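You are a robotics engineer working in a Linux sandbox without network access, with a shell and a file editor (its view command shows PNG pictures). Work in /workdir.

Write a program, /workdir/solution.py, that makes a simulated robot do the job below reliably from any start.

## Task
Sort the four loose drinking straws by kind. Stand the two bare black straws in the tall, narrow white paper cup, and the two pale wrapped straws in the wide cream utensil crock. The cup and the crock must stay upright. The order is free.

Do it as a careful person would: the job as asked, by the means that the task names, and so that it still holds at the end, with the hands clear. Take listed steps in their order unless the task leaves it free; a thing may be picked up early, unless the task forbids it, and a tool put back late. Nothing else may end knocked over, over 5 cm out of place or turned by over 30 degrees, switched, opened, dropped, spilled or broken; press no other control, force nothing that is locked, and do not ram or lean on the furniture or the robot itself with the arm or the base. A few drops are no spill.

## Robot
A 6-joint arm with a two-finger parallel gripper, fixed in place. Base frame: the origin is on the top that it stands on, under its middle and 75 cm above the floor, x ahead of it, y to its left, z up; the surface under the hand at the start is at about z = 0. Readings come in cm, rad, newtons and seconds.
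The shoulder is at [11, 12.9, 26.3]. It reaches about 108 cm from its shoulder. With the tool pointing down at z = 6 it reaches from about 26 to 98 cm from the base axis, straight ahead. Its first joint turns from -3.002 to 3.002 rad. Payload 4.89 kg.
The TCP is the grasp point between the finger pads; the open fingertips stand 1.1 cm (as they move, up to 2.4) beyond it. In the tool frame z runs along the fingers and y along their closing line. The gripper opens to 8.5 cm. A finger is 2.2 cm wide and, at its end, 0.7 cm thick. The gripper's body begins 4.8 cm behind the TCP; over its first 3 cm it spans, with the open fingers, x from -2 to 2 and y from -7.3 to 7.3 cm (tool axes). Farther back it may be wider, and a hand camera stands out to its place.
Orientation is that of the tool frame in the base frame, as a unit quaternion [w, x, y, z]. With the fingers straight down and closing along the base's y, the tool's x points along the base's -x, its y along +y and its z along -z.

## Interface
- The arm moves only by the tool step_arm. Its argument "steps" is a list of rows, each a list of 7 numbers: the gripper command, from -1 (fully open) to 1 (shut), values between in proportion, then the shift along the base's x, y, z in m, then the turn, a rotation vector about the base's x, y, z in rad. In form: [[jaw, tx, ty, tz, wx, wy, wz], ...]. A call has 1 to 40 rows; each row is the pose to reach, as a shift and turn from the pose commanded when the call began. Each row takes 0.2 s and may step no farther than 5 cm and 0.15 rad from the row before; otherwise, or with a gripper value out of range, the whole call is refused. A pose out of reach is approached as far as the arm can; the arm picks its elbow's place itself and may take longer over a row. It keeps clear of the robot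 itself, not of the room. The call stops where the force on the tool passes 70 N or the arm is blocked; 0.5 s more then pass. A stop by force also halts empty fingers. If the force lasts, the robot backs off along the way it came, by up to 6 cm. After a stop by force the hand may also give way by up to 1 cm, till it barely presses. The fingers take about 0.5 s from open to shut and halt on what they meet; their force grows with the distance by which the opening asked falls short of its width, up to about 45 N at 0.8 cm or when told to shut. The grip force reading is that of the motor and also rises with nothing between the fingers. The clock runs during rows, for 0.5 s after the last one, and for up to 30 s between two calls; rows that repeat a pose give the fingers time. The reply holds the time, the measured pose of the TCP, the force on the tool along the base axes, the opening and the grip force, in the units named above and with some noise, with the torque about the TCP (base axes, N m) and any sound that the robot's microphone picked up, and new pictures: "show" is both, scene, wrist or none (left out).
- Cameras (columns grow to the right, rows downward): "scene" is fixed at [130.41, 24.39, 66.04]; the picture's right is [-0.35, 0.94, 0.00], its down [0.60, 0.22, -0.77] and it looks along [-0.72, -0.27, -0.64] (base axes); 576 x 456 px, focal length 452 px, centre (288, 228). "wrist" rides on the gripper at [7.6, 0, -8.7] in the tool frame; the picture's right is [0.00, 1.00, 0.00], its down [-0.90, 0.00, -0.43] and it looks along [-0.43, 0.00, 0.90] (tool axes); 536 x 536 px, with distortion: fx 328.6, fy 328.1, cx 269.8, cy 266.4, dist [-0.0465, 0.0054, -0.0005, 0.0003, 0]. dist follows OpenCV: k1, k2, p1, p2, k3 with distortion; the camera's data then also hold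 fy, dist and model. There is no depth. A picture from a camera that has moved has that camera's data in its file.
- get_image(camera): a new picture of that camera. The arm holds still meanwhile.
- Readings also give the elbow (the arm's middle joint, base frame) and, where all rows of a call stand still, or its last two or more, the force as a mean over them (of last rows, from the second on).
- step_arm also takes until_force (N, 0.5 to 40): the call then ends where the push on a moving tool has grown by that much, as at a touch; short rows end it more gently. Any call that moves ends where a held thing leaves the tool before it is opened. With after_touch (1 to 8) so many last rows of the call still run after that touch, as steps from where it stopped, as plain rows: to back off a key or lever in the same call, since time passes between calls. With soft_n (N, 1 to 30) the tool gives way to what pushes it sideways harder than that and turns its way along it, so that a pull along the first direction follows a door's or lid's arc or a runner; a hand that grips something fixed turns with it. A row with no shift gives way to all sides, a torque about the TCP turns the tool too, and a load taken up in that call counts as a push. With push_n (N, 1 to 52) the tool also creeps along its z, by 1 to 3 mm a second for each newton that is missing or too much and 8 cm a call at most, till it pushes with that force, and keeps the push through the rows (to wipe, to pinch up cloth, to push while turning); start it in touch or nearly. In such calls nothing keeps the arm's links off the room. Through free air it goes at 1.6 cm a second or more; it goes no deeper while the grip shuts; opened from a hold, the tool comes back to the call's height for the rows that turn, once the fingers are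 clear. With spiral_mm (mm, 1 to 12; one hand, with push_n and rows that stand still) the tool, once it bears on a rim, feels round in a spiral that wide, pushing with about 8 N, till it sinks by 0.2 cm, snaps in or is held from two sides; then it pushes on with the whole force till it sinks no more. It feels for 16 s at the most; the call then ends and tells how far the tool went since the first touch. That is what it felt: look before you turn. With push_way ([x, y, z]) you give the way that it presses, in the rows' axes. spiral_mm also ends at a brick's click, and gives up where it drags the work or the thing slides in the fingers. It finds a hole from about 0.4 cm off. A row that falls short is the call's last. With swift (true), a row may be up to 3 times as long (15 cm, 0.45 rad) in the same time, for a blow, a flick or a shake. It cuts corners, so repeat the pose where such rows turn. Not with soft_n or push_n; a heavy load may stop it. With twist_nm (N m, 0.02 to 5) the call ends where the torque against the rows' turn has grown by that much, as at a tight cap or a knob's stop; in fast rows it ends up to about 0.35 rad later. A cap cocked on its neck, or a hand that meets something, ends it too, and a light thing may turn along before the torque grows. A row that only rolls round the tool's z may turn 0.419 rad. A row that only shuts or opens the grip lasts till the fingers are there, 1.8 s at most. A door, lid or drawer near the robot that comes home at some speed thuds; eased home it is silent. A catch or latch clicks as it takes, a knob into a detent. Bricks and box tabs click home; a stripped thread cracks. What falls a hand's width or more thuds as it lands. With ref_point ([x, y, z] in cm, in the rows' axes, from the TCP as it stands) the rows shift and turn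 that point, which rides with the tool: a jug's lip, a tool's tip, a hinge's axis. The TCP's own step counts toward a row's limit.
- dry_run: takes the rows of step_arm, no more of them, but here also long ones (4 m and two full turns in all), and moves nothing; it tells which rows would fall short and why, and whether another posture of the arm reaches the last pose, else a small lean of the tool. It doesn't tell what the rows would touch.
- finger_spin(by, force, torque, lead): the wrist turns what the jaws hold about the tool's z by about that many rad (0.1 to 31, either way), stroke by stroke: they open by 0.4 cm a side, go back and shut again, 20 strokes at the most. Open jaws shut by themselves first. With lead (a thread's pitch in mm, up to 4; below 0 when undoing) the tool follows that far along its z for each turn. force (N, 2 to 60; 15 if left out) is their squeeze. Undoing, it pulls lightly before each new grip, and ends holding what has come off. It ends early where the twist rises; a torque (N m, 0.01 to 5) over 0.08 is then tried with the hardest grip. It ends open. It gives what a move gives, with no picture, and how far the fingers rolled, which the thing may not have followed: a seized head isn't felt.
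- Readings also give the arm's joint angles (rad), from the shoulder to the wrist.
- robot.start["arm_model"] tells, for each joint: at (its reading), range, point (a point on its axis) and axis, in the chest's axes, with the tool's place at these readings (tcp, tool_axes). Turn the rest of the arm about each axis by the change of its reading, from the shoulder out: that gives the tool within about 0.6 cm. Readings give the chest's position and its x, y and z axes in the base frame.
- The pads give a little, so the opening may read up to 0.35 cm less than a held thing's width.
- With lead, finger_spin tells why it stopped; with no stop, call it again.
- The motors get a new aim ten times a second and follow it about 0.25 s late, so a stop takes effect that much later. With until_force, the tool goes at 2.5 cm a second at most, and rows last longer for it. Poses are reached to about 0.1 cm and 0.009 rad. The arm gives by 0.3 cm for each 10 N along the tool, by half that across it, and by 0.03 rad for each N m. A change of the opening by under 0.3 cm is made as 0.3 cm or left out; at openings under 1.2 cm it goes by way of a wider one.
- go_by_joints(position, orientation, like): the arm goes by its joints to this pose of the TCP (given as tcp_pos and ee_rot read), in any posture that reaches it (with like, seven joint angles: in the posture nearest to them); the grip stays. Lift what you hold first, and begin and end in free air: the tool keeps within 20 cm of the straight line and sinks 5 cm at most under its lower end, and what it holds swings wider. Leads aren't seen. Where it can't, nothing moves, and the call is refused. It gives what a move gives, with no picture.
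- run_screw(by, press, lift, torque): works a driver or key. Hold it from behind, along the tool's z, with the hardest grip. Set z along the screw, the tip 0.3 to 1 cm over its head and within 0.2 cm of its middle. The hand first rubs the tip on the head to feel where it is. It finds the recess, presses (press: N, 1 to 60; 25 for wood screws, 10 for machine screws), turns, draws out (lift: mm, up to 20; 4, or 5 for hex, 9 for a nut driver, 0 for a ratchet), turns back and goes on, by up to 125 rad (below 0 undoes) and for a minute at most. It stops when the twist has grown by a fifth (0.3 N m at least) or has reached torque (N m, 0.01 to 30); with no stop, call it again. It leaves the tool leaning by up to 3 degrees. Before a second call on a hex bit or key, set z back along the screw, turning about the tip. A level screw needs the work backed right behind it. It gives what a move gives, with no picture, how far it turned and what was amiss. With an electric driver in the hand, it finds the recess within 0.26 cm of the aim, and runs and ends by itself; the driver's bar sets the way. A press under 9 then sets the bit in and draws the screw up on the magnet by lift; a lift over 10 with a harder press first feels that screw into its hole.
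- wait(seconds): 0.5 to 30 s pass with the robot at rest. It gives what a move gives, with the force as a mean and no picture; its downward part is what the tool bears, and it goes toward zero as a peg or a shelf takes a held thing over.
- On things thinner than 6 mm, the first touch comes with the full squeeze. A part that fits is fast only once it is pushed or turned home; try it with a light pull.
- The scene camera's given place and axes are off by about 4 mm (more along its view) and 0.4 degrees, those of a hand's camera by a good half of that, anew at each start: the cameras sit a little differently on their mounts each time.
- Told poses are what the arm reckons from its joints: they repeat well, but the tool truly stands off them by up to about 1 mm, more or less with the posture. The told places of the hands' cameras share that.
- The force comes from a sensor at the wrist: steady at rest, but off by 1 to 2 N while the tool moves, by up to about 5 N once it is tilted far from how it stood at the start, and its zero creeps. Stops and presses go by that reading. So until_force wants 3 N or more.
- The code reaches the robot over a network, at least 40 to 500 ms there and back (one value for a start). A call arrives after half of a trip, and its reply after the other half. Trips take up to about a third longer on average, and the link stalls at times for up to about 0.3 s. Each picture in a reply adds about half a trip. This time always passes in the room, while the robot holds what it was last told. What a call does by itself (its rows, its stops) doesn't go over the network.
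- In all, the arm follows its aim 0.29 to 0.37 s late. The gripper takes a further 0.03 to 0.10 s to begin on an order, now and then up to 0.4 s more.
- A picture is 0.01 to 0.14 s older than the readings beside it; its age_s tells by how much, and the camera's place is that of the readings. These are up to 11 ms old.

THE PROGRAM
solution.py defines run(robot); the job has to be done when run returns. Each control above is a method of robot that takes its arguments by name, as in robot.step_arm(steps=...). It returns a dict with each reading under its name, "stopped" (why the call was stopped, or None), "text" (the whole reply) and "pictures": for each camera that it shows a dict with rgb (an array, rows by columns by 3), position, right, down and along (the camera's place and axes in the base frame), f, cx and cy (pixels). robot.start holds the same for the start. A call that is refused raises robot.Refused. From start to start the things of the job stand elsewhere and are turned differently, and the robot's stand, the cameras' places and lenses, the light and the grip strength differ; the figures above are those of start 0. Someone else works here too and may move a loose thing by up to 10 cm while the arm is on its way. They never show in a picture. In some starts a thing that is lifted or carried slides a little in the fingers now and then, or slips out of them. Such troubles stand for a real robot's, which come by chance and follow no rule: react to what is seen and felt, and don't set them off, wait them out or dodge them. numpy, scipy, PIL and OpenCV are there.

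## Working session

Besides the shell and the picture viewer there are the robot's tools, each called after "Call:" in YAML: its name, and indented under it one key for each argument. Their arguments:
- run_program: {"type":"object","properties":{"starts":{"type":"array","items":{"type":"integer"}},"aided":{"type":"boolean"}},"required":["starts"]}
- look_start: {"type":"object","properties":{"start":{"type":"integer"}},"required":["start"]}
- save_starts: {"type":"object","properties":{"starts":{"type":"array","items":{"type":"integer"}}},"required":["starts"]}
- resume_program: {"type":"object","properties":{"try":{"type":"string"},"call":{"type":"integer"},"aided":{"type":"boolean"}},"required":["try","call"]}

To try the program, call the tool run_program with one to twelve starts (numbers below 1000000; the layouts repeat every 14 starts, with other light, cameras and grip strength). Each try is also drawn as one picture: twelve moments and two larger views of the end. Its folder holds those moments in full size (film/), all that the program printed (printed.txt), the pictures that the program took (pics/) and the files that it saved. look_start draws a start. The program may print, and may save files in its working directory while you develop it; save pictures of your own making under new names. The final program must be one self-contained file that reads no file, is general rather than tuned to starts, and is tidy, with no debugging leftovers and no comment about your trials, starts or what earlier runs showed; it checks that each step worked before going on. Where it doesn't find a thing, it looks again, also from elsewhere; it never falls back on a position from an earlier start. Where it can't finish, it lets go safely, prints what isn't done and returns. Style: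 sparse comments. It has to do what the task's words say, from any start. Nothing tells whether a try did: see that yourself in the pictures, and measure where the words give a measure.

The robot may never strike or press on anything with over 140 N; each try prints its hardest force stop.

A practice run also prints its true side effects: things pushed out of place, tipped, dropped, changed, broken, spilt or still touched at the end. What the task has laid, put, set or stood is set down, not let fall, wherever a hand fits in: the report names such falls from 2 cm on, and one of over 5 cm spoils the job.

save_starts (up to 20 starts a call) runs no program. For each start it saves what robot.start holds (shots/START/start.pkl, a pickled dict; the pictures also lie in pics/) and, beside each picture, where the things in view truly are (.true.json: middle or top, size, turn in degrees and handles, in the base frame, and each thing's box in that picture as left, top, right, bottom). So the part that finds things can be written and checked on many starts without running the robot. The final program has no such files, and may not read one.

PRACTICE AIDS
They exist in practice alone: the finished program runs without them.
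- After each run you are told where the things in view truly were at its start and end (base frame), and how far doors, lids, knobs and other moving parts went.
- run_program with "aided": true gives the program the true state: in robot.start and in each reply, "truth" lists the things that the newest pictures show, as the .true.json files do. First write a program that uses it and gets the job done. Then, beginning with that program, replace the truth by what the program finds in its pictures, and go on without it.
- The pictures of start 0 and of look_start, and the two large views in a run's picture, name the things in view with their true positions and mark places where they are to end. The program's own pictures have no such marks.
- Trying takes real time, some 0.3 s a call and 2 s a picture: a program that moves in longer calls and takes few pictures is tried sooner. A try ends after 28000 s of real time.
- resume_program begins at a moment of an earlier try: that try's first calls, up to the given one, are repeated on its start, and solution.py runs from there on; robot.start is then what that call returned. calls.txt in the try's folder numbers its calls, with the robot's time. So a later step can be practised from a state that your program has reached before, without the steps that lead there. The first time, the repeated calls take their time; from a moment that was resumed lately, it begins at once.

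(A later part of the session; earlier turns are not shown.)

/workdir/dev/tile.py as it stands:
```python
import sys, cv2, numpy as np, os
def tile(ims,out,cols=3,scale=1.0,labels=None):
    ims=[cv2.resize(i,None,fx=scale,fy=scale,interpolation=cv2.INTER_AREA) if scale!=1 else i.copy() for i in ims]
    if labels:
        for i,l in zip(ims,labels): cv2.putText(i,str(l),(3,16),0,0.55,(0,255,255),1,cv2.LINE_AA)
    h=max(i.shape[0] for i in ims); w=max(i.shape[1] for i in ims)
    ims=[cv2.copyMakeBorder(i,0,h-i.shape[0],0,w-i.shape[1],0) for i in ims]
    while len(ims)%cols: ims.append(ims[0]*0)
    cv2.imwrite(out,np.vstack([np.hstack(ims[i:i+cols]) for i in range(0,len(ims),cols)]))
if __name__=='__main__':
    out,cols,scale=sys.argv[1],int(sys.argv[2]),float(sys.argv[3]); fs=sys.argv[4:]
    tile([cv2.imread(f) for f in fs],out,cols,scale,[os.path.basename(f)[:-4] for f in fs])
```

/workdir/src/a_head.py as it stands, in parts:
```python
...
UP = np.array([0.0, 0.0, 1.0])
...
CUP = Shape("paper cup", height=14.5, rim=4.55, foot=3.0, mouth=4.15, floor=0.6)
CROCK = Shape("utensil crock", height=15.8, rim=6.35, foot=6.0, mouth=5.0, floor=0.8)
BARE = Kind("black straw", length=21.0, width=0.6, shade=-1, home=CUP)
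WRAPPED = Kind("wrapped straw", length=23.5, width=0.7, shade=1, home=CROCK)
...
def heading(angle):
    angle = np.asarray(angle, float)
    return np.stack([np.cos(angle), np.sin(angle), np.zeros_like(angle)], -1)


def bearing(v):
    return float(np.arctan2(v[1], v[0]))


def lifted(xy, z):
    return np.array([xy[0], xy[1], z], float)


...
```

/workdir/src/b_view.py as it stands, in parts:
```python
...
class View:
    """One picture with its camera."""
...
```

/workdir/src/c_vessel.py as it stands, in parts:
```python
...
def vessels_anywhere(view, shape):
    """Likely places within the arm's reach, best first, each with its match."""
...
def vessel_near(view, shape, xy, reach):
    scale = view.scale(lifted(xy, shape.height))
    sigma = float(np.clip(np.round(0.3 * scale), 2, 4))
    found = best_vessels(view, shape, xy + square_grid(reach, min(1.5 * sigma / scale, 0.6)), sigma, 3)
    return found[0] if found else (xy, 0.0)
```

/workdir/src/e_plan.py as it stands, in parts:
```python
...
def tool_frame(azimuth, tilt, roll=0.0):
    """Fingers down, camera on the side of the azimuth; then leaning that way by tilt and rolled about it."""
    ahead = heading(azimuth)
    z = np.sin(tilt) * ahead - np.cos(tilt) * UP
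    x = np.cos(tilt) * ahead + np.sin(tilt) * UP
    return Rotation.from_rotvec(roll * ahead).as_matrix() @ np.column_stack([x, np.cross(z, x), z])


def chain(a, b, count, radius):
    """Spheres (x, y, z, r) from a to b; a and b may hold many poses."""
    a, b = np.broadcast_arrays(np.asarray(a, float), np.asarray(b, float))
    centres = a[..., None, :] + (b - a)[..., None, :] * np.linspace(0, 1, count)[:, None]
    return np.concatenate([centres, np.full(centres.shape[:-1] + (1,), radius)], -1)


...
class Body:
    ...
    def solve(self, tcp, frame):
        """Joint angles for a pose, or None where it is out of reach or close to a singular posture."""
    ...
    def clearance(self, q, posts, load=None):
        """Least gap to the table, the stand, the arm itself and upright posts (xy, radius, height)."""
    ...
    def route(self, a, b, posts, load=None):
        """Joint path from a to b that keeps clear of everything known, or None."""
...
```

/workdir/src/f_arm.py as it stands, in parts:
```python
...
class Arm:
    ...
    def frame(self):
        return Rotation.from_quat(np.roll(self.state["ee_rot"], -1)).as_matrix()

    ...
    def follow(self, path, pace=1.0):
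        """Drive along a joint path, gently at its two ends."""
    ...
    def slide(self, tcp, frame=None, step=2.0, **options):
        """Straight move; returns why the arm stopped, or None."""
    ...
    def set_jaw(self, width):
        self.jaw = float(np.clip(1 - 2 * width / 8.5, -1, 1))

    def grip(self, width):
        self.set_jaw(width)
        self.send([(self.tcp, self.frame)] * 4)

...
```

Call:
run_program:
  starts: [0,1,2,4,5,6]
  aided: true

```text
start 0: the program ran to its end; ended at 144 s after 85 calls; force stops 0; side effects: none; picture: runs/005_start0/film.png
truly, at the start (base frame, cm): drinking straw middle [56.3, -5.0, 0.9], turned 90.0 degrees; paper cup top [39.2, 6.3, 0.6], turned 135.0 degrees; drinking straw middle [70.3, -5.0, 0.9], turned 90.0 degrees; wrapped straw middle [63.3, -5.0, 0.9], turned 90.0 degrees; wrapped straw middle [77.3, -5.0, 0.9], turned 90.0 degrees; paper cup middle [39.2, 6.3, 7.3], turned 135.0 degrees; bamboo tray middle [66.8, -4.0, 0.8], turned 0.0 degrees; utensil crock middle [96.3, -3.2, 8.0], turned 115.0 degrees
truly, at the end (base frame, cm): drinking straw middle [40.4, 8.3, 10.6], turned -115.0 degrees; paper cup top [39.2, 6.2, 0.6], turned 135.0 degrees; drinking straw middle [37.3, 7.7, 10.5], turned -57.0 degrees; wrapped straw middle [99.6, -4.1, 11.8], turned 175.0 degrees; wrapped straw middle [99.6, -2.7, 11.7], turned 174.0 degrees; utensil crock middle [96.3, -3.2, 8.0], turned 115.0 degrees; bamboo tray middle [66.8, -4.0, 0.8], turned 0.0 degrees
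uch [ 70.33 -12.35   0.69]
    expected mid [ 3.92 -0.01  7.55]
    lift open 0.6 mid in tool [ 3.93 -0.05  7.57] [70.3, -5.0, 5.9] 90.0 2 [5.6, 6.2]
    place da 120 cl 12.9 [-0.48  0.08  2.16  1.6   1.33 -2.84]
    pre open 0.6 mid in tool [ 4.02 -0.04  7.46] [40.6, 3.1, 29.6] -45.0 87 [19.1, 40.1]
    pre t 64.8 p [41.62, 1.82, 37.92] open 0.6 gf 42.5  []
    vessel [39.32  5.94] 0.71 [[39.2, 6.2, 7.3]]
    over open 0.6 mid in tool [ 4.01 -0.05  7.54] [38.4, 5.9, 27.5] -45.0 86 [17.0, 38.0]
    in open 0.6 mid in tool [3.97 0.03 7.6 ] [38.9, 5.2, 14.0] -46.0 86 [3.5, 24.5]
    foot [39.37  4.84  0.63] True
    stands [([40.4, 8.3, 10.6], -115.0, 71, [0.5, 20.6]), ([37.3, 7.7, 10.5], -57.0, 70, [0.5, 20.4])]
wrapped straw [63.3 -5.   0.9] tilt 47 roll 0 cl 4.0 [-0.69  0.8   1.67  1.87  0.97  0.69]
   touch [ 63.31 -11.11   0.68]
    expected mid [3.14 0.02 6.72]
    lift open 0.64 mid in tool [3.11 0.04 6.7 ] [63.3, -5.0, 5.9] 90.0 1 [5.6, 6.3]
    place da 0 cl 10.8 [-0.22  0.89  1.18  2.63  1.47 -0.16]
    pre open 0.64 mid in tool [ 3.29 -0.01  6.76] [94.1, -3.7, 32.1] 175.0 80 [20.5, 43.7]
    pre t 98.9 p [93.15, -3.68, 39.56] open 0.64 gf 43.6  []
    vessel [96.11 -2.99] 0.83 [[96.3, -3.2, 8.0]]
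    over open 0.64 mid in tool [3.31 0.01 6.74] [98.0, -3.8, 30.0] 176.0 80 [18.4, 41.6]
    in open 0.64 mid in tool [3.24 0.02 6.7 ] [97.0, -3.8, 15.3] 176.0 80 [3.7, 26.9]
    foot [95.13 -3.65  1.05] True
    stands [([40.4, 8.3, 10.6], -115.0, 71, [0.5, 20.6]), ([37.3, 7.7, 10.5], -57.0, 70, [0.5, 20.4]), ([99.6, -4.1, 11.8], 175.0, 66, [0.9, 22.7])]
wrapped straw [77.3 -5.   0.9] tilt 47 roll 0 cl 4.0 [-0.57  1.02  1.2   1.7   0.91  0.82]
   touch [ 77.32 -11.02   0.69]
    expected mid [ 3.09 -0.03  6.67]
    lift open 0.64 mid in tool [ 3.14 -0.05  6.65] [77.3, -5.0, 6.0] 90.0 0 [5.6, 6.3]
    place da 0 cl 11.7 [-0.21  0.84  1.34  2.85  1.46 -0.14]
    pre open 0.64 mid in tool [3.22 0.02 6.71] [92.8, -2.1, 32.2] 173.0 86 [20.5, 43.9]
    pre t 131.1 p [91.09, -2.1, 39.44] open 0.64 gf 43.7  []
    vessel [96.1  -3.04] 0.82 [[96.3, -3.2, 8.0]]
    over open 0.64 mid in tool [ 3.17 -0.    6.7 ] [96.9, -2.4, 30.2] 180.0 86 [18.4, 41.9]
    in open 0.64 mid in tool [ 3.22 -0.03  6.75] [95.9, -2.4, 15.4] 179.0 86 [3.7, 27.2]
    foot [95.19 -2.27  1.08] True
    stands [([40.4, 8.3, 10.6], -115.0, 71, [0.5, 20.6]), ([37.3, 7.7, 10.5], -57.0, 70, [0.5, 20.4]), ([99.6, -4.1, 11.8], 175.0, 66, [0.9, 22.7]), ([99.6, -2.7, 11.7], 174.0, 66, [0.9, 22.6])]

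start 1: the program ran to its end; ended at 166 s after 86 calls; force stops 0; side effects: none; picture: runs/005_start1/film.png
truly, at the start (base frame, cm): drinking straw middle [75.0, 1.1, 0.9], turned 180.0 degrees; drinking straw middle [75.0, 15.1, 0.9], turned 180.0 degrees; wrapped straw middle [75.0, 8.1, 0.9], turned 180.0 degrees; wrapped straw middle [75.0, 22.1, 0.9], turned 180.0 degrees; utensil crock middle [61.6, 53.3, 8.0], turned 169.0 degrees
truly, at the end (base frame, cm): drinking straw middle [72.7, -15.1, 10.5], turned -28.0 degrees; drinking straw middle [92.5, -17.4, 0.3], turned 151.0 degrees; wrapped straw middle [64.3, 55.5, 11.8], turned 48.0 degrees; wrapped straw middle [63.5, 56.0, 11.8], turned 45.0 degrees; utensil crock middle [61.6, 53.3, 8.0], turned 169.0 degrees
, -15.1, 10.5], -28.0, 71, [0.5, 20.5])]
black straw [75.  15.1  0.9] tilt 25 roll 0 cl 5.3 [0.02 1.23 0.62 1.42 1.56 0.02]
   touch [82.31 15.06  0.66]
    expected mid [5.57 0.05 5.3 ]
    lift open 0.6 mid in tool [5.56 0.05 5.3 ] [75.0, 15.1, 5.9] 180.0 1 [5.6, 6.2]
    place da -15 cl 10.8 [-0.36  0.68  2.19  3.93  1.66  0.05]
    pre open 0.6 mid in tool [5.59 0.07 5.3 ] [68.2, -11.3, 29.6] 149.0 86 [19.1, 40.1]
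    pre t 70.9 p [66.46, -10.51, 37.06] open 0.6 gf 24.3  []
    vessel [ 83.51 -13.18] 0.19 [[71.0, -13.5, 7.3]]
    over open 0.6 mid in tool [5.57 0.06 5.29] [84.5, -12.8, 27.5] 149.0 86 [17.0, 38.0]
    in open 0.6 mid in tool [5.63 0.06 5.24] [83.5, -12.4, 14.1] 149.0 86 [3.6, 24.6]
    foot [ 8.306e+01 -1.216e+01  4.000e-02] True
    stands [([72.7, -15.1, 10.5], -28.0, 71, [0.5, 20.5])]
wrapped straw [75.   8.1  0.9] tilt 47 roll -6 cl 3.5 [-0.08  0.94  2.14  3.91  1.59  3.01]
   touch [69.    8.09  0.78]
    expected mid [ 2.99 -0.05  6.74]
    lift open 0.65 mid in tool [ 3.   -0.04  6.76] [75.0, 8.1, 5.9] -180.0 0 [5.6, 6.3]
    place da 0 cl 12.2 [ 0.54  0.62  1.69  2.87  1.45 -0.19]
    pre open 0.65 mid in tool [3.02 0.   6.73] [60.5, 51.3, 32.2] 47.0 80 [20.6, 43.8]
    pre t 112.9 p [59.66, 50.55, 39.49] open 0.65 gf 25.2  []
    vessel [61.47 53.23] 0.81 [[61.6, 53.3, 8.0]]
    over open 0.65 mid in tool [ 3.   -0.01  6.79] [63.3, 54.3, 30.1] 44.0 80 [18.5, 41.8]
    in open 0.65 mid in tool [ 2.97 -0.02  6.71] [62.7, 53.5, 15.4] 47.0 80 [3.7, 27.0]
    foot [61.35 52.14  0.98] True
    stands [([72.7, -15.1, 10.5], -28.0, 71, [0.5, 20.5]), ([64.3, 55.5, 11.8], 49.0, 67, [0.9, 22.8])]
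wrapped straw [75.  22.1  0.9] tilt 47 roll 0 cl 4.0 [ 0.19  0.95  2.03  3.79  1.71 -3.01]
   touch [68.94 22.12  0.63]
    expected mid [3.19 0.01 6.68]
    lift open 0.65 mid in tool [3.21 0.01 6.62] [75.0, 22.1, 6.0] 180.0 0 [5.7, 6.3]
    place da 0 cl 12.3 [ 0.55  0.6   1.8   3.08  1.44 -0.17]
    pre open 0.65 mid in tool [3.13 0.02 6.64] [58.7, 51.5, 32.4] 49.0 86 [20.6, 44.1]
    pre t 150.8 p [57.45, 50.31, 39.53] open 0.65 gf 24.8  []
    vessel [61.43 53.11] 0.78 [[61.6, 53.3, 8.0]]
    over open 0.65 mid in tool [ 3.18 -0.05  6.65] [61.6, 54.2, 30.3] 43.0 86 [18.6, 42.0]
    in open 0.65 mid in tool [3.16 0.   6.67] [60.8, 53.5, 15.6] 42.0 86 [3.8, 27.3]
    foot [60.28 52.84  0.94] True
    stands [([72.7, -15.1, 10.5], -28.0, 71, [0.5, 20.5]), ([64.3, 55.5, 11.8], 48.0, 67, [0.9, 22.8]), ([63.5, 56.0, 11.8], 45.0, 66, [0.9, 22.7])]

start 2: the program ran to its end; ended at 158 s after 85 calls; force stops 0; side effects: none; picture: runs/005_start2/film.png
truly, at the start (base frame, cm): drinking straw middle [60.9, -14.5, 0.9], turned 180.0 degrees; drinking straw middle [60.9, -0.5, 0.9], turned 180.0 degrees; wrapped straw middle [60.9, -7.5, 0.9], turned 180.0 degrees; wrapped straw middle [60.9, 6.5, 0.9], turned 180.0 degrees; bamboo tray middle [59.9, -4.0, 0.8], turned 90.0 degrees; utensil crock middle [40.9, 45.9, 8.0], turned 83.0 degrees
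truly, at the end (base frame, cm): drinking straw middle [44.3, -31.2, 10.5], turned 136.0 degrees; drinking straw middle [45.4, -30.2, 10.5], turned 138.0 degrees; wrapped straw middle [42.6, 46.3, 10.7], turned -140.0 degrees; wrapped straw middle [41.8, 47.2, 10.8], turned -138.0 degrees; utensil crock middle [40.9, 45.9, 8.0], turned 83.0 degrees
uch [68.24 -0.53  0.7 ]
    expected mid [3.89 0.02 7.57]
    lift open 0.6 mid in tool [3.85 0.04 7.56] [60.9, -0.5, 5.9] -180.0 2 [5.6, 6.2]
    place da -15 cl 6.8 [-0.95  0.14  2.63  3.44  1.56 -0.02]
    pre open 0.6 mid in tool [3.87 0.1  7.58] [41.6, -26.1, 29.6] 121.0 86 [19.1, 40.1]
    pre t 69.1 p [40.45, -24.75, 37.92] open 0.6 gf 22.5  []
    vessel [ 42.88 -29.21] 0.74 [[43.3, -29.1, 7.3]]
    over open 0.6 mid in tool [3.98 0.07 7.56] [43.9, -29.3, 27.5] 122.0 86 [17.0, 38.0]
    in open 0.6 mid in tool [3.96 0.09 7.58] [43.2, -28.5, 14.0] 128.0 86 [3.5, 24.5]
    foot [ 42.94 -28.03   0.63] True
    stands [([44.3, -31.2, 10.5], 136.0, 70, [0.5, 20.5]), ([45.4, -30.2, 10.5], 138.0, 71, [0.5, 20.6])]
wrapped straw [60.9 -7.5  0.9] tilt 47 roll 0 cl 4.0 [-0.26  1.09  0.99  1.28  1.76 -0.18]
   touch [66.96 -7.46  0.7 ]
    expected mid [ 3.12 -0.01  6.71]
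    lift open 0.64 mid in tool [3.16 0.07 6.62] [60.9, -7.4, 6.0] -180.0 2 [5.6, 6.4]
    place da -15 cl 11.3 [0.67 0.29 2.25 3.12 1.58 0.02]
    pre open 0.64 mid in tool [3.21 0.06 6.65] [39.8, 43.8, 32.2] -140.0 80 [20.6, 43.8]
    pre t 105.8 p [39.09, 43.21, 39.53] open 0.64 gf 23.0  []
    vessel [41.02 45.54] 0.8 [[40.9, 45.9, 8.0]]
    over open 0.64 mid in tool [3.21 0.01 6.74] [43.1, 46.2, 30.1] -140.0 80 [18.5, 41.7]
    in open 0.64 mid in tool [3.17 0.04 6.72] [42.2, 45.7, 15.3] -142.0 80 [3.7, 26.9]
    foot [40.74 44.49  1.  ] True
    stands [([44.3, -31.2, 10.5], 136.0, 70, [0.5, 20.5]), ([45.4, -30.2, 10.5], 138.0, 71, [0.5, 20.6]), ([43.9, 47.6, 11.8], -135.0, 67, [0.9, 22.7])]
wrapped straw [60.9  6.5  0.9] tilt 47 roll 0 cl 4.0 [-0.09  1.09  0.99  1.26  1.63 -0.06]
   touch [66.94  6.43  0.71]
    expected mid [3.1  0.04 6.71]
    lift open 0.64 mid in tool [3.12 0.01 6.73] [60.9, 6.5, 5.9] -180.0 0 [5.6, 6.3]
    place da -15 cl 11.2 [0.71 0.31 2.34 3.33 1.61 0.04]
    pre open 0.64 mid in tool [ 3.16 -0.02  6.74] [38.0, 44.1, 32.3] -135.0 86 [20.6, 44.1]
    pre t 142.2 p [36.56, 43.07, 39.53] open 0.64 gf 22.8  []
    vessel [41.08 45.53] 0.82 [[40.9, 45.9, 8.0]]
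    over open 0.64 mid in tool [3.07 0.05 6.72] [41.3, 46.6, 30.3] -141.0 86 [18.6, 42.0]
    in open 0.64 mid in tool [3.19 0.07 6.66] [40.4, 46.0, 15.5] -141.0 86 [3.8, 27.2]
    foot [39.93 45.58  1.  ] True
    stands [([44.3, -31.2, 10.5], 136.0, 70, [0.5, 20.5]), ([45.4, -30.2, 10.5], 138.0, 71, [0.5, 20.6]), ([42.6, 46.3, 10.7], -140.0, 56, [0.9, 20.6]), ([41.8, 47.2, 10.8], -138.0, 56, [0.9, 20.7])]

start 4: the program ran to its end; ended at 146 s after 85 calls; force stops 0; side effects: none; picture: runs/005_start4/film.png
truly, at the start (base frame, cm): drinking straw middle [50.0, -34.8, 0.9], turned 180.0 degrees; drinking straw middle [50.0, -20.8, 0.9], turned 180.0 degrees; wrapped straw middle [50.0, -27.8, 0.9], turned 180.0 degrees; crock top [51.1, 6.9, 1.0], turned 70.0 degrees; wrapped straw middle [50.0, -13.8, 0.9], turned 180.0 degrees; utensil crock middle [51.1, 6.9, 8.0], turned 70.0 degrees; bamboo tray middle [49.0, -24.3, 0.8], turned 90.0 degrees
truly, at the end (base frame, cm): drinking straw middle [39.5, -75.5, 10.6], turned 116.0 degrees; drinking straw middle [40.6, -75.0, 10.6], turned 115.0 degrees; wrapped straw middle [54.6, 6.2, 11.8], turned -179.0 degrees; wrapped straw middle [52.5, 6.4, 10.7], turned 152.0 degrees; utensil crock middle [51.1, 6.9, 8.0], turned 70.0 degrees; bamboo tray middle [49.0, -24.3, 0.8], turned 90.0 degrees
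[ 57.26 -20.82   0.66]
    expected mid [3.96 0.04 7.56]
    lift open 0.6 mid in tool [3.92 0.08 7.56] [50.0, -20.7, 5.9] 180.0 1 [5.6, 6.3]
    place da 0 cl 12.2 [-1.35  0.67  1.69  3.02  1.44 -0.16]
    pre open 0.6 mid in tool [4.01 0.08 7.64] [38.4, -70.1, 29.5] 108.0 86 [19.0, 40.0]
    pre t 65.0 p [37.59, -68.61, 37.96] open 0.6 gf 43.1  []
    vessel [ 39.03 -73.37] 0.62 [[39.1, -73.2, 7.3]]
    over open 0.6 mid in tool [4.04 0.04 7.58] [40.0, -73.7, 27.5] 108.0 86 [17.0, 38.0]
    in open 0.6 mid in tool [4.   0.06 7.52] [39.5, -72.8, 14.1] 115.0 86 [3.6, 24.6]
    foot [ 39.23 -72.27   0.65] True
    stands [([39.5, -75.5, 10.6], 116.0, 72, [0.5, 20.6]), ([40.6, -75.0, 10.6], 115.0, 72, [0.5, 20.7])]
wrapped straw [ 50.  -27.8   0.9] tilt 47 roll 0 cl 4.0 [-0.57  0.96  1.28  1.51  1.97 -0.41]
   touch [ 56.08 -27.78   0.67]
    expected mid [ 3.13 -0.03  6.7 ]
    lift open 0.65 mid in tool [ 3.17 -0.05  6.65] [50.0, -27.8, 6.0] -180.0 2 [5.6, 6.3]
    place da -15 cl 8.5 [-0.19  0.06  2.57  3.2   1.53 -0.06]
    pre open 0.65 mid in tool [ 3.2  -0.04  6.59] [49.0, 6.3, 32.2] 175.0 80 [20.5, 43.8]
    pre t 98.3 p [48.1, 6.44, 39.47] open 0.65 gf 43.2  []
    vessel [51.24  6.79] 0.79 [[51.1, 6.9, 8.0]]
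    over open 0.65 mid in tool [3.19 0.01 6.64] [53.1, 5.9, 30.2] 176.0 80 [18.6, 41.8]
    in open 0.65 mid in tool [3.18 0.   6.71] [52.2, 6.1, 15.4] 176.0 80 [3.8, 27.0]
    foot [50.22  6.19  0.97] True
    stands [([39.5, -75.5, 10.6], 116.0, 72, [0.5, 20.6]), ([40.6, -75.0, 10.6], 115.0, 72, [0.5, 20.7]), ([54.6, 6.2, 11.8], 180.0, 67, [0.9, 22.8])]
wrapped straw [ 50.  -13.8   0.9] tilt 47 roll 0 cl 4.0 [-0.39  0.89  1.43  1.54  1.85 -0.27]
   touch [ 56.04 -13.83   0.65]
    expected mid [3.12 0.03 6.67]
    lift open 0.65 mid in tool [ 3.15 -0.01  6.58] [50.0, -13.8, 6.0] 180.0 1 [5.6, 6.3]
    place da -30 cl 8.2 [0.01 0.14 2.59 3.37 1.81 0.3 ]
    pre open 0.65 mid in tool [ 3.17 -0.01  6.67] [48.5, 8.6, 32.3] 155.0 86 [20.6, 44.0]
    pre t 132.0 p [46.9, 9.2, 39.48] open 0.65 gf 43.8  []
    vessel [51.19  6.74] 0.8 [[51.1, 6.9, 8.0]]
    over open 0.65 mid in tool [3.18 0.08 6.63] [52.2, 7.1, 30.3] 160.0 86 [18.6, 42.0]
    in open 0.65 mid in tool [3.18 0.08 6.64] [51.2, 7.5, 15.5] 160.0 86 [3.8, 27.2]
    foot [50.48  7.84  0.98] True
    stands [([39.5, -75.5, 10.6], 116.0, 72, [0.5, 20.6]), ([40.6, -75.0, 10.6], 115.0, 72, [0.5, 20.7]), ([54.6, 6.2, 11.8], -179.0, 67, [0.9, 22.8]), ([52.5, 6.4, 10.7], 152.0, 55, [0.9, 20.6])]

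start 5: the program ran to its end; ended at 141 s after 73 calls; force stops 0; side effects: none; picture: runs/005_start5/film.png
truly, at the start (base frame, cm): drinking straw middle [75.0, -2.0, 0.9], turned -180.0 degrees; paper cup top [74.2, -35.4, 0.6], turned 2.0 degrees; drinking straw middle [75.0, 12.0, 0.9], turned -180.0 degrees; wrapped straw middle [75.0, 5.0, 0.9], turned -180.0 degrees; wrapped straw middle [75.0, 19.0, 0.9], turned -180.0 degrees; paper cup middle [74.2, -35.4, 7.3], turned 2.0 degrees
truly, at the end (base frame, cm): drinking straw middle [75.9, -37.2, 10.6], turned -28.0 degrees; wrapped straw middle [75.0, 37.5, 11.9], turned 29.0 degrees; wrapped straw middle [75.3, 19.1, 0.9], turned 179.0 degrees; bamboo tray middle [74.0, 8.5, 0.8], turned 90.0 degrees; utensil crock middle [71.6, 36.4, 8.0], turned -8.0 degrees
.87  1.45 -0.19]
    pre open 0.61 mid in tool [ 3.97 -0.08  7.5 ] [72.0, -35.2, 29.5] -27.0 80 [19.1, 39.9]
    pre t 35.1 p [71.43, -34.79, 37.96] open 0.61 gf 36.4  []
    vessel [ 74.32 -35.4 ] 0.55 [[74.2, -35.4, 7.3]]
    over open 0.61 mid in tool [ 3.88 -0.11  7.46] [75.6, -37.0, 27.6] -27.0 81 [17.2, 38.0]
    in open 0.61 mid in tool [ 3.89 -0.1   7.45] [74.7, -36.5, 14.1] -27.0 81 [3.7, 24.5]
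    foot [ 73.06 -35.55   0.46] True
    stands [([75.9, -37.2, 10.6], -28.0, 72, [0.5, 20.7])]
black straw [75.  12.   0.9] tilt 25 roll 0 cl 5.3 [-0.02  1.22  0.66  1.44  1.58 -0.01]
   touch [82.27 12.    0.59]
    expected mid [ 5.58 -0.03  5.26]
    lift open 0.61 mid in tool [5.59 0.01 5.31] [75.0, 12.0, 5.9] 180.0 2 [5.6, 6.3]
    place da -15 cl 10.6 [-0.6   0.79  1.86  3.71  1.69  0.07]
    pre open 0.61 mid in tool [ 5.53 -0.04  5.35] [72.4, -32.8, 29.6] 136.0 86 [19.1, 40.1]
    pre t 68.9 p [70.95, -31.42, 37.03] open 0.61 gf 36.3  []
    vessel [ 73.67 -47.67] 0.27 [[74.2, -35.4, 7.3]]
    over open 0.61 mid in tool [ 5.52 -0.03  5.21] [74.8, -47.6, 27.6] 136.0 86 [17.1, 38.1]
    in open 0.61 mid in tool [ 5.55 -0.07  5.26] [73.9, -47.0, 14.1] 133.0 86 [3.6, 24.6]
    foot [ 7.349e+01 -4.648e+01 -2.000e-02] True
    stands [([75.9, -37.2, 10.6], -28.0, 72, [0.5, 20.7])]
wrapped straw [75.   5.   0.9] tilt 47 roll 0 cl 4.0 [-0.19  0.94  2.17  3.92  1.43  3.01]
   touch [69.    4.94  0.62]
    expected mid [ 3.14 -0.05  6.61]
    lift open 0.65 mid in tool [ 3.16 -0.05  6.6 ] [75.0, 5.0, 5.9] -180.0 3 [5.6, 6.3]
    place da 0 cl 12.2 [ 0.28  0.59  1.74  2.9   1.45 -0.19]
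    pre open 0.65 mid in tool [ 3.01 -0.08  6.5 ] [70.4, 35.0, 32.4] 30.0 81 [20.7, 44.0]
    pre t 109.5 p [69.47, 34.58, 39.49] open 0.65 gf 36.6  []
    vessel [71.63 36.44] 0.84 [[71.6, 36.4, 8.0]]
    over open 0.65 mid in tool [ 3.06 -0.13  6.53] [73.8, 36.8, 30.2] 30.0 81 [18.6, 41.9]
    in open 0.65 mid in tool [ 3.09 -0.03  6.5 ] [72.8, 36.4, 15.5] 30.0 81 [3.9, 27.2]
    foot [71.17 35.34  0.86] True
    stands [([75.9, -37.2, 10.6], -28.0, 72, [0.5, 20.7]), ([75.0, 37.5, 11.9], 29.0, 68, [0.9, 22.9])]
wrapped straw [75.  19.   0.9] tilt 47 roll 6 cl 3.5 [ 0.08  0.95  2.08  3.86  1.56 -3.01]
   touch [68.96 18.95  0.78]
    expected mid [ 3.03 -0.03  6.76]
    lift open 0.0 mid in tool [-0.39  0.38 10.37] [75.3, 19.1, 0.9] 179.0 14 [0.5, 1.3]
LOST t 140.5 p [67.99, 18.7, 8.26] open 0.0 gf 30.4 stopped in row 4: the held thing left the tool; the commanded pose is  []

start 6: the program ran to its end; ended at 150 s after 85 calls; force stops 0; side effects: none; picture: runs/005_start6/film.png
truly, at the start (base frame, cm): drinking straw middle [50.1, -20.7, 0.9], turned 135.0 degrees; paper cup top [23.6, -51.2, 0.6], turned -116.0 degrees; drinking straw middle [60.0, -10.8, 0.9], turned 135.0 degrees; wrapped straw middle [55.0, -15.7, 0.9], turned 135.0 degrees; crock top [86.6, 17.7, 1.0], turned 9.0 degrees; wrapped straw middle [64.9, -5.8, 0.9], turned 135.0 degrees; paper cup middle [23.6, -51.2, 7.3], turned -116.0 degrees; bamboo tray middle [56.8, -12.5, 0.8], turned 45.0 degrees
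truly, at the end (base frame, cm): drinking straw middle [23.3, -53.5, 10.5], turned 102.0 degrees; paper cup top [23.6, -51.1, 0.6], turned -116.0 degrees; drinking straw middle [24.5, -53.3, 10.6], turned 96.0 degrees; wrapped straw middle [90.0, 17.9, 11.8], turned -163.0 degrees; wrapped straw middle [89.6, 19.9, 12.0], turned -151.0 degrees; utensil crock middle [86.6, 17.7, 8.0], turned 9.0 degrees; bamboo tray middle [56.8, -12.5, 0.8], turned 45.0 degrees
xpected mid [ 4.03 -0.12  7.55]
    lift open 0.59 mid in tool [ 4.06 -0.08  7.64] [59.9, -10.7, 5.9] 135.0 1 [5.6, 6.3]
    place da -15 cl 8.2 [-1.46  0.26  2.44  3.38  1.6   0.03]
    pre open 0.59 mid in tool [ 4.03 -0.03  7.53] [24.0, -47.7, 29.6] 98.0 87 [19.1, 40.1]
    pre t 65.2 p [23.95, -46.08, 37.98] open 0.59 gf 35.5  []
    vessel [ 23.41 -50.96] 0.58 [[23.6, -51.2, 7.3]]
    over open 0.59 mid in tool [ 4.03 -0.    7.51] [24.4, -51.6, 27.6] 93.0 87 [17.1, 38.1]
    in open 0.59 mid in tool [4.1  0.   7.56] [24.2, -50.7, 14.0] 97.0 87 [3.5, 24.5]
    foot [ 23.99 -50.05   0.62] True
    stands [([23.3, -53.5, 10.5], 102.0, 70, [0.5, 20.5]), ([24.5, -53.3, 10.6], 96.0, 71, [0.5, 20.6])]
wrapped straw [ 55.  -15.7   0.9] tilt 47 roll 0 cl 4.0 [-0.64  0.97  1.25  1.4   1.47  0.1 ]
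   touch [ 59.3  -20.01   0.65]
    expected mid [3.19 0.01 6.67]
    lift open 0.64 mid in tool [3.15 0.03 6.61] [55.1, -15.7, 5.9] 135.0 1 [5.6, 6.3]
    place da 0 cl 12.1 [ 0.01  0.72  1.49  2.78  1.46 -0.17]
    pre open 0.64 mid in tool [ 3.25 -0.02  6.65] [84.7, 16.3, 32.2] -168.0 80 [20.6, 43.9]
    pre t 99.4 p [83.81, 16.14, 39.55] open 0.64 gf 35.9  []
    vessel [86.41 17.39] 0.8 [[86.6, 17.7, 8.0]]
    over open 0.64 mid in tool [3.19 0.04 6.6 ] [88.5, 17.1, 30.2] -168.0 80 [18.5, 41.8]
    in open 0.64 mid in tool [3.26 0.02 6.59] [87.5, 16.9, 15.4] -168.0 80 [3.8, 27.0]
    foot [85.64 16.49  0.95] True
    stands [([23.3, -53.5, 10.5], 102.0, 70, [0.5, 20.5]), ([24.5, -53.3, 10.6], 96.0, 71, [0.5, 20.6]), ([90.0, 17.9, 11.8], -163.0, 66, [0.9, 22.6])]
wrapped straw [64.9 -5.8  0.9] tilt 47 roll 0 cl 4.0 [-0.46  1.09  1.    1.29  1.34  0.22]
   touch [ 69.17 -10.11   0.65]
    expected mid [3.18 0.04 6.68]
    lift open 0.64 mid in tool [3.16 0.05 6.69] [64.9, -5.8, 5.9] 135.0 1 [5.6, 6.3]
    place da 0 cl 12.2 [ 0.01  0.69  1.63  2.99  1.45 -0.15]
    pre open 0.64 mid in tool [ 3.05 -0.03  6.62] [83.2, 17.3, 32.5] -175.0 89 [20.8, 44.3]
    pre t 134.7 p [81.42, 16.92, 39.56] open 0.64 gf 35.6  []
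    vessel [86.36 17.41] 0.78 [[86.6, 17.7, 8.0]]
    over open 0.64 mid in tool [ 2.93 -0.06  6.59] [87.2, 18.2, 30.5] 153.0 90 [18.8, 42.3]
    in open 0.64 mid in tool [2.97 0.02 6.55] [86.1, 18.0, 15.8] -153.0 89 [4.1, 27.6]
    foot [85.31 17.83  0.74] True
    stands [([23.3, -53.5, 10.5], 102.0, 70, [0.5, 20.5]), ([24.5, -53.3, 10.6], 96.0, 71, [0.5, 20.6]), ([90.0, 17.9, 11.8], -163.0, 66, [0.9, 22.6]), ([89.6, 19.9, 12.0], -151.0, 71, [0.9, 23.1])]
```

```bash
cd /workdir; ls runs/005_start6/pics/*.png | xargs -n1 basename | tr '\n' ' '; cd runs/005_start6/pics; fs=$(ls *.png | sed -n '3,4p;19,26p;31,32p'); python3 /workdir/dev/tile.py /workdir/dev/t.png 4 0.7 $fs
```

```text
000_scene.png 000_wrist.png 002_wrist.png 005_wrist.png 008_wrist.png 015_wrist.png 018_wrist.png 019_wrist.png 021_wrist.png 024_wrist.png 030_wrist.png 033_wrist.png 040_wrist.png 043_wrist.png 044_wrist.png 046_wrist.png 049_wrist.png 055_wrist.png 058_wrist.png 065_wrist.png 068_wrist.png 069_wrist.png 071_wrist.png 074_wrist.png 080_wrist.png 083_wrist.png 090_wrist.png 093_wrist.png 094_wrist.png 096_wrist.png 098_wrist.png 104_wrist.png 105_scene.png 
```

View /workdir/dev/t.png

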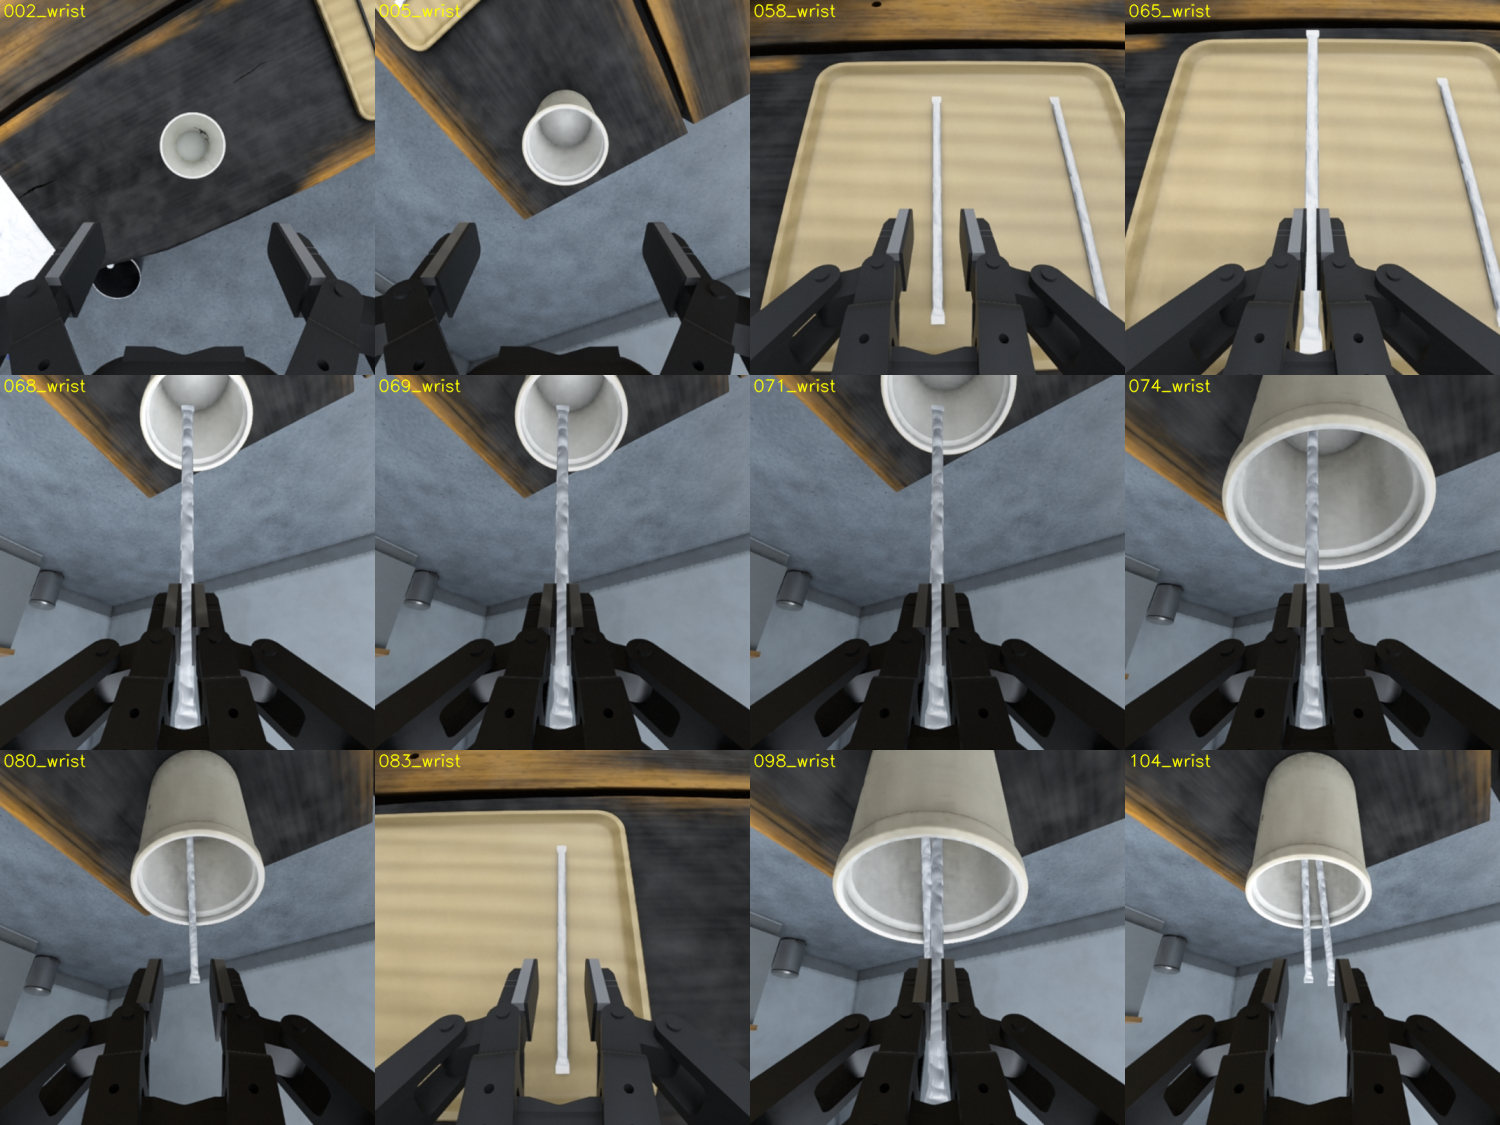

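```bash
cd /workdir; cat > dev/exp3.py <<'E'

import pickle
CORNER = np.array([-1.1, 0.0, 2.33])
LOG=open('log.txt','w'); REC=[]
def log(*a): print(*a,file=LOG,flush=True)
def straws_true(r): return [t for t in r['truth'] if 'straw' in t['name'] and 'centre' in t]
def plan_grasp(body,c,d0,kind,posts):
    best=None
    for sgn in (1,-1):
        d=d0*sgn; g=c+d*(kind.length/2-17.8)
        for tilt in (47,40):
            for yaw in (0,3,-3,6,-6,9,-9):
                R=tool_frame(bearing(d)+np.radians(yaw),np.radians(tilt))
                qs=[body.solve(lifted(g,0.6+h)-R@CORNER,R) for h in (0,8)]
                if any(q is None for q in qs) or abs(qs[0][5]-qs[1][5])>1: continue
                cl=body.clearance(np.array(qs),posts).min()
                if cl<1.5: continue
                cost=(47-tilt)*0.15+abs(yaw)*0.25+max(0,5-cl)*0.6+abs(qs[0][5])*0.15
                if best is None or cost<best[0]: best=(cost,g,heading(bearing(d)+np.radians(yaw)),R,qs,tilt,yaw,cl)
    return best
def place_frame(az,lean,dl):
    th=np.arctan2(dl[0],dl[2])
    return tool_frame(az+np.pi,-(th-lean))
def run(robot):
    try: run2(robot)
    finally: pickle.dump(REC,open('rec.pkl','wb'))
def run2(robot):
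    arm=Arm(robot); body=arm.body
    v=View(robot.start['pictures']['scene'])
    pos={}
    for sh in (CUP,CROCK):
        f=vessels_anywhere(v,sh); pos[sh]=f[0][0]
        for t in robot.start['truth']:
            if t['name']==sh.name and 'centre' in t: pos[sh]=np.array(t['centre'][:2])
    fill={CUP:0,CROCK:0}; azs={}
    def posts(skip=None): return [(pos[s],s.rim+(3 if fill[s] else 0),24 if fill[s] else s.height) for s in pos if s is not skip]
    def go(q,load=None,ps=None):
        path=body.route(arm.joints,q,posts() if ps is None else ps,load)
        assert path is not None
        st=arm.follow(path)
        if st: log('STOP',st)
    def say(tag):
        l=arm.state; log(tag,'t',l['time_s'],'p',l['tcp_pos'],'open',l['opening'],'gf',l['grip_force'],l['text'].split('chest axes')[1][50:])
    def truth(tag,cam='wrist'):
        r=robot.get_image(camera=cam); REC.append(dict(tag=tag,cam=cam,truth=r['truth'],tcp=arm.tcp,frame=arm.frame,opening=arm.opening)); return r
    def inhand(tag,kind):
        r=truth(tag); R=arm.frame; best=None
        for t in straws_true(r):
            c=(np.array(t['centre'])-arm.tcp)@R
            if best is None or np.linalg.norm(c-[4,0,7])<best[0]: best=(np.linalg.norm(c-[4,0,7]),c,t)
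        if best: log('   ',tag,'t',arm.state['time_s'],'open',arm.opening,'mid',best[1].round(2),'d',(best[1]-exp).round(2),best[2]['centre'],best[2]['yaw'],best[2]['tilt'],best[2]['foot_top_z'])
        else: log('   ',tag,'open',arm.opening,'none')
        return r
    def above(xy,z,tag):
        az=bearing(lifted(xy,0)-body.base)
        for t in (0,5,10,15,20,30):
            R=tool_frame(az+np.pi,np.radians(-t+15)); cam=lifted(xy,z)-heading(az)*(32*np.tan(np.radians(t)))
            q=body.solve(cam-R@[7.6,0,-8.7],R)
            if q is not None: break
        arm.set_jaw(8.5); go(q); return truth(tag)
    def vessel(r,sh):
        xy,s=vessel_near(View(r['pictures']['wrist']),sh,pos[sh],12)
        tr=[t['centre'][:2] for t in r['truth'] if t['name']==sh.name and 'centre' in t]
        if tr and np.linalg.norm(tr[0]-pos[sh])>1: log('VESSEL MOVED',sh.name,pos[sh],tr)
        log('    vessel',xy.round(2),round(s,2),tr)
        return np.array(tr[0]) if tr else xy
    st=straws_true(robot.start)
    for sh in (CUP,CROCK): pos[sh]=vessel(above(pos[sh],48,'vessel'),sh)
    mid=np.mean([t['centre'] for t in st],0)
    for n in range(7):
        r=above(mid,45,'survey')
        loose=[t for t in straws_true(r) if t['centre'][2]<4]
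        if not loose:
            r=truth('scene','scene'); loose=[t for t in straws_true(r) if -1<t['centre'][2]<4]
        if not loose: break
        t=loose[0]
        kind=BARE if t['name'][0]=='d' else WRAPPED; sh=kind.home
        c=np.array(t['centre']); 
        if min(np.linalg.norm(c-u['centre']) for u in st)>0.3: log('DISPLACED',t)
        for k in range(3):
            b=plan_grasp(body,c,heading(np.radians(t['yaw'])),kind,posts())
            cost,g,d,R,qs,tilt,roll,cl=b; log(kind.name,c,'tilt',tilt,'yaw',roll,'cl',round(cl,1),qs[0].round(2))
            arm.set_jaw(2.6); go(qs[1]); r=truth('pregrasp')
            cand=[u for u in straws_true(r) if u['name']==t['name']]
            if not cand: break
            t=min(cand,key=lambda u:np.linalg.norm(np.array(u['centre'])-c))
            if np.linalg.norm(np.array(t['centre'])-c)<0.3: break
            log('MOVED',c,t); c=np.array(t['centre'])
        arm.slide(lifted(g,1.8)-R@CORNER,R); truth('near')
        arm.slide(lifted(g,-0.6)-R@CORNER,R,step=0.25,until_force=3); log('   touch',(arm.tcp+arm.frame@CORNER).round(2))
        arm.slide(arm.tcp+UP*0.1); arm.grip(0.0); say('    shut')
        dl=d@arm.frame; tip=(lifted(g,c[2])+d*17.8-arm.tcp)@arm.frame
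        exp=tip-dl*kind.length/2
        load=chain(tip-dl*kind.length,tip,10,0.6)
        arm.slide(arm.tcp+UP*5); inhand('lift',kind)
        if arm.opening<0.25: say('LOST'); truth('lost','scene'); continue
        best=None
        lean=np.radians(12 if sh is CUP else 15)
        for da in range(-90,91,15):
            az=bearing(lifted(pos[sh],0)-body.base)+np.radians(da)
            R2=place_frame(az,lean,dl)
            side=heading(az+np.pi/2)*(0.5 if fill[sh] else -0.5)
            foot=lifted(pos[sh],sh.floor)+side
            top=foot+UP*(sh.height+2)+heading(az)*1.0
            ps=[foot-R2@tip, top-R2@tip]
            q2=[body.solve(p,R2) for p in ps]
            if any(q is None for q in q2): continue
            cl=body.clearance(np.array(q2),posts(sh)).min()
            cost=max(0,6-cl)+abs(da-(35 if fill[sh] else -35))*0.02
            if best is None or cost<best[0]: best=(cost,az,R2,ps,q2,cl,da)
        cost,az,R2,ps,q2,cl,da=best; log('    place da',da,'cl',round(cl,1),q2[0].round(2))
        qpre=body.solve(ps[1]+UP*2-heading(az)*4,R2)
        go(qpre,load,posts(sh)+[(pos[sh],sh.rim,sh.height)]); r=inhand('pre',kind)
        if arm.opening<0.25: say('LOST'); truth('lost','scene'); continue
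        xy=vessel(r,sh)
        shift=lifted(xy-pos[sh],0); pos[sh]=xy
        arm.slide(ps[1]+shift,R2); vessel(inhand('over',kind),sh)
        if arm.opening<0.25: say('LOST'); truth('lost','scene'); continue
        arm.slide(ps[0]+shift+UP*3,R2); vessel(inhand('in',kind),sh)
        if arm.opening<0.25: say('LOST'); truth('lost','scene'); continue
        arm.slide(ps[0]+shift-UP*1.5,R2,step=0.3,until_force=3); log('    foot',(arm.tcp+arm.frame@tip).round(2),bool(arm.state['stopped']))
        arm.slide(arm.tcp+UP*0.15)
        arm.grip(2.6); fill[sh]+=1
        arm.slide(arm.tcp-R2[:,2]*10); r=truth('after')
        r=above(pos[sh],50,'inspect')
        log('    stands',[(u['centre'],u['yaw'],u['tilt'],u['foot_top_z']) for u in straws_true(r) if u['centre'][2]>4 and u['name']==t['name']])
    truth('end','scene')
E
cat src/a_head.py src/b_view.py src/c_vessel.py src/e_plan.py src/f_arm.py dev/exp3.py > solution.py
```

```text
(no output)
```

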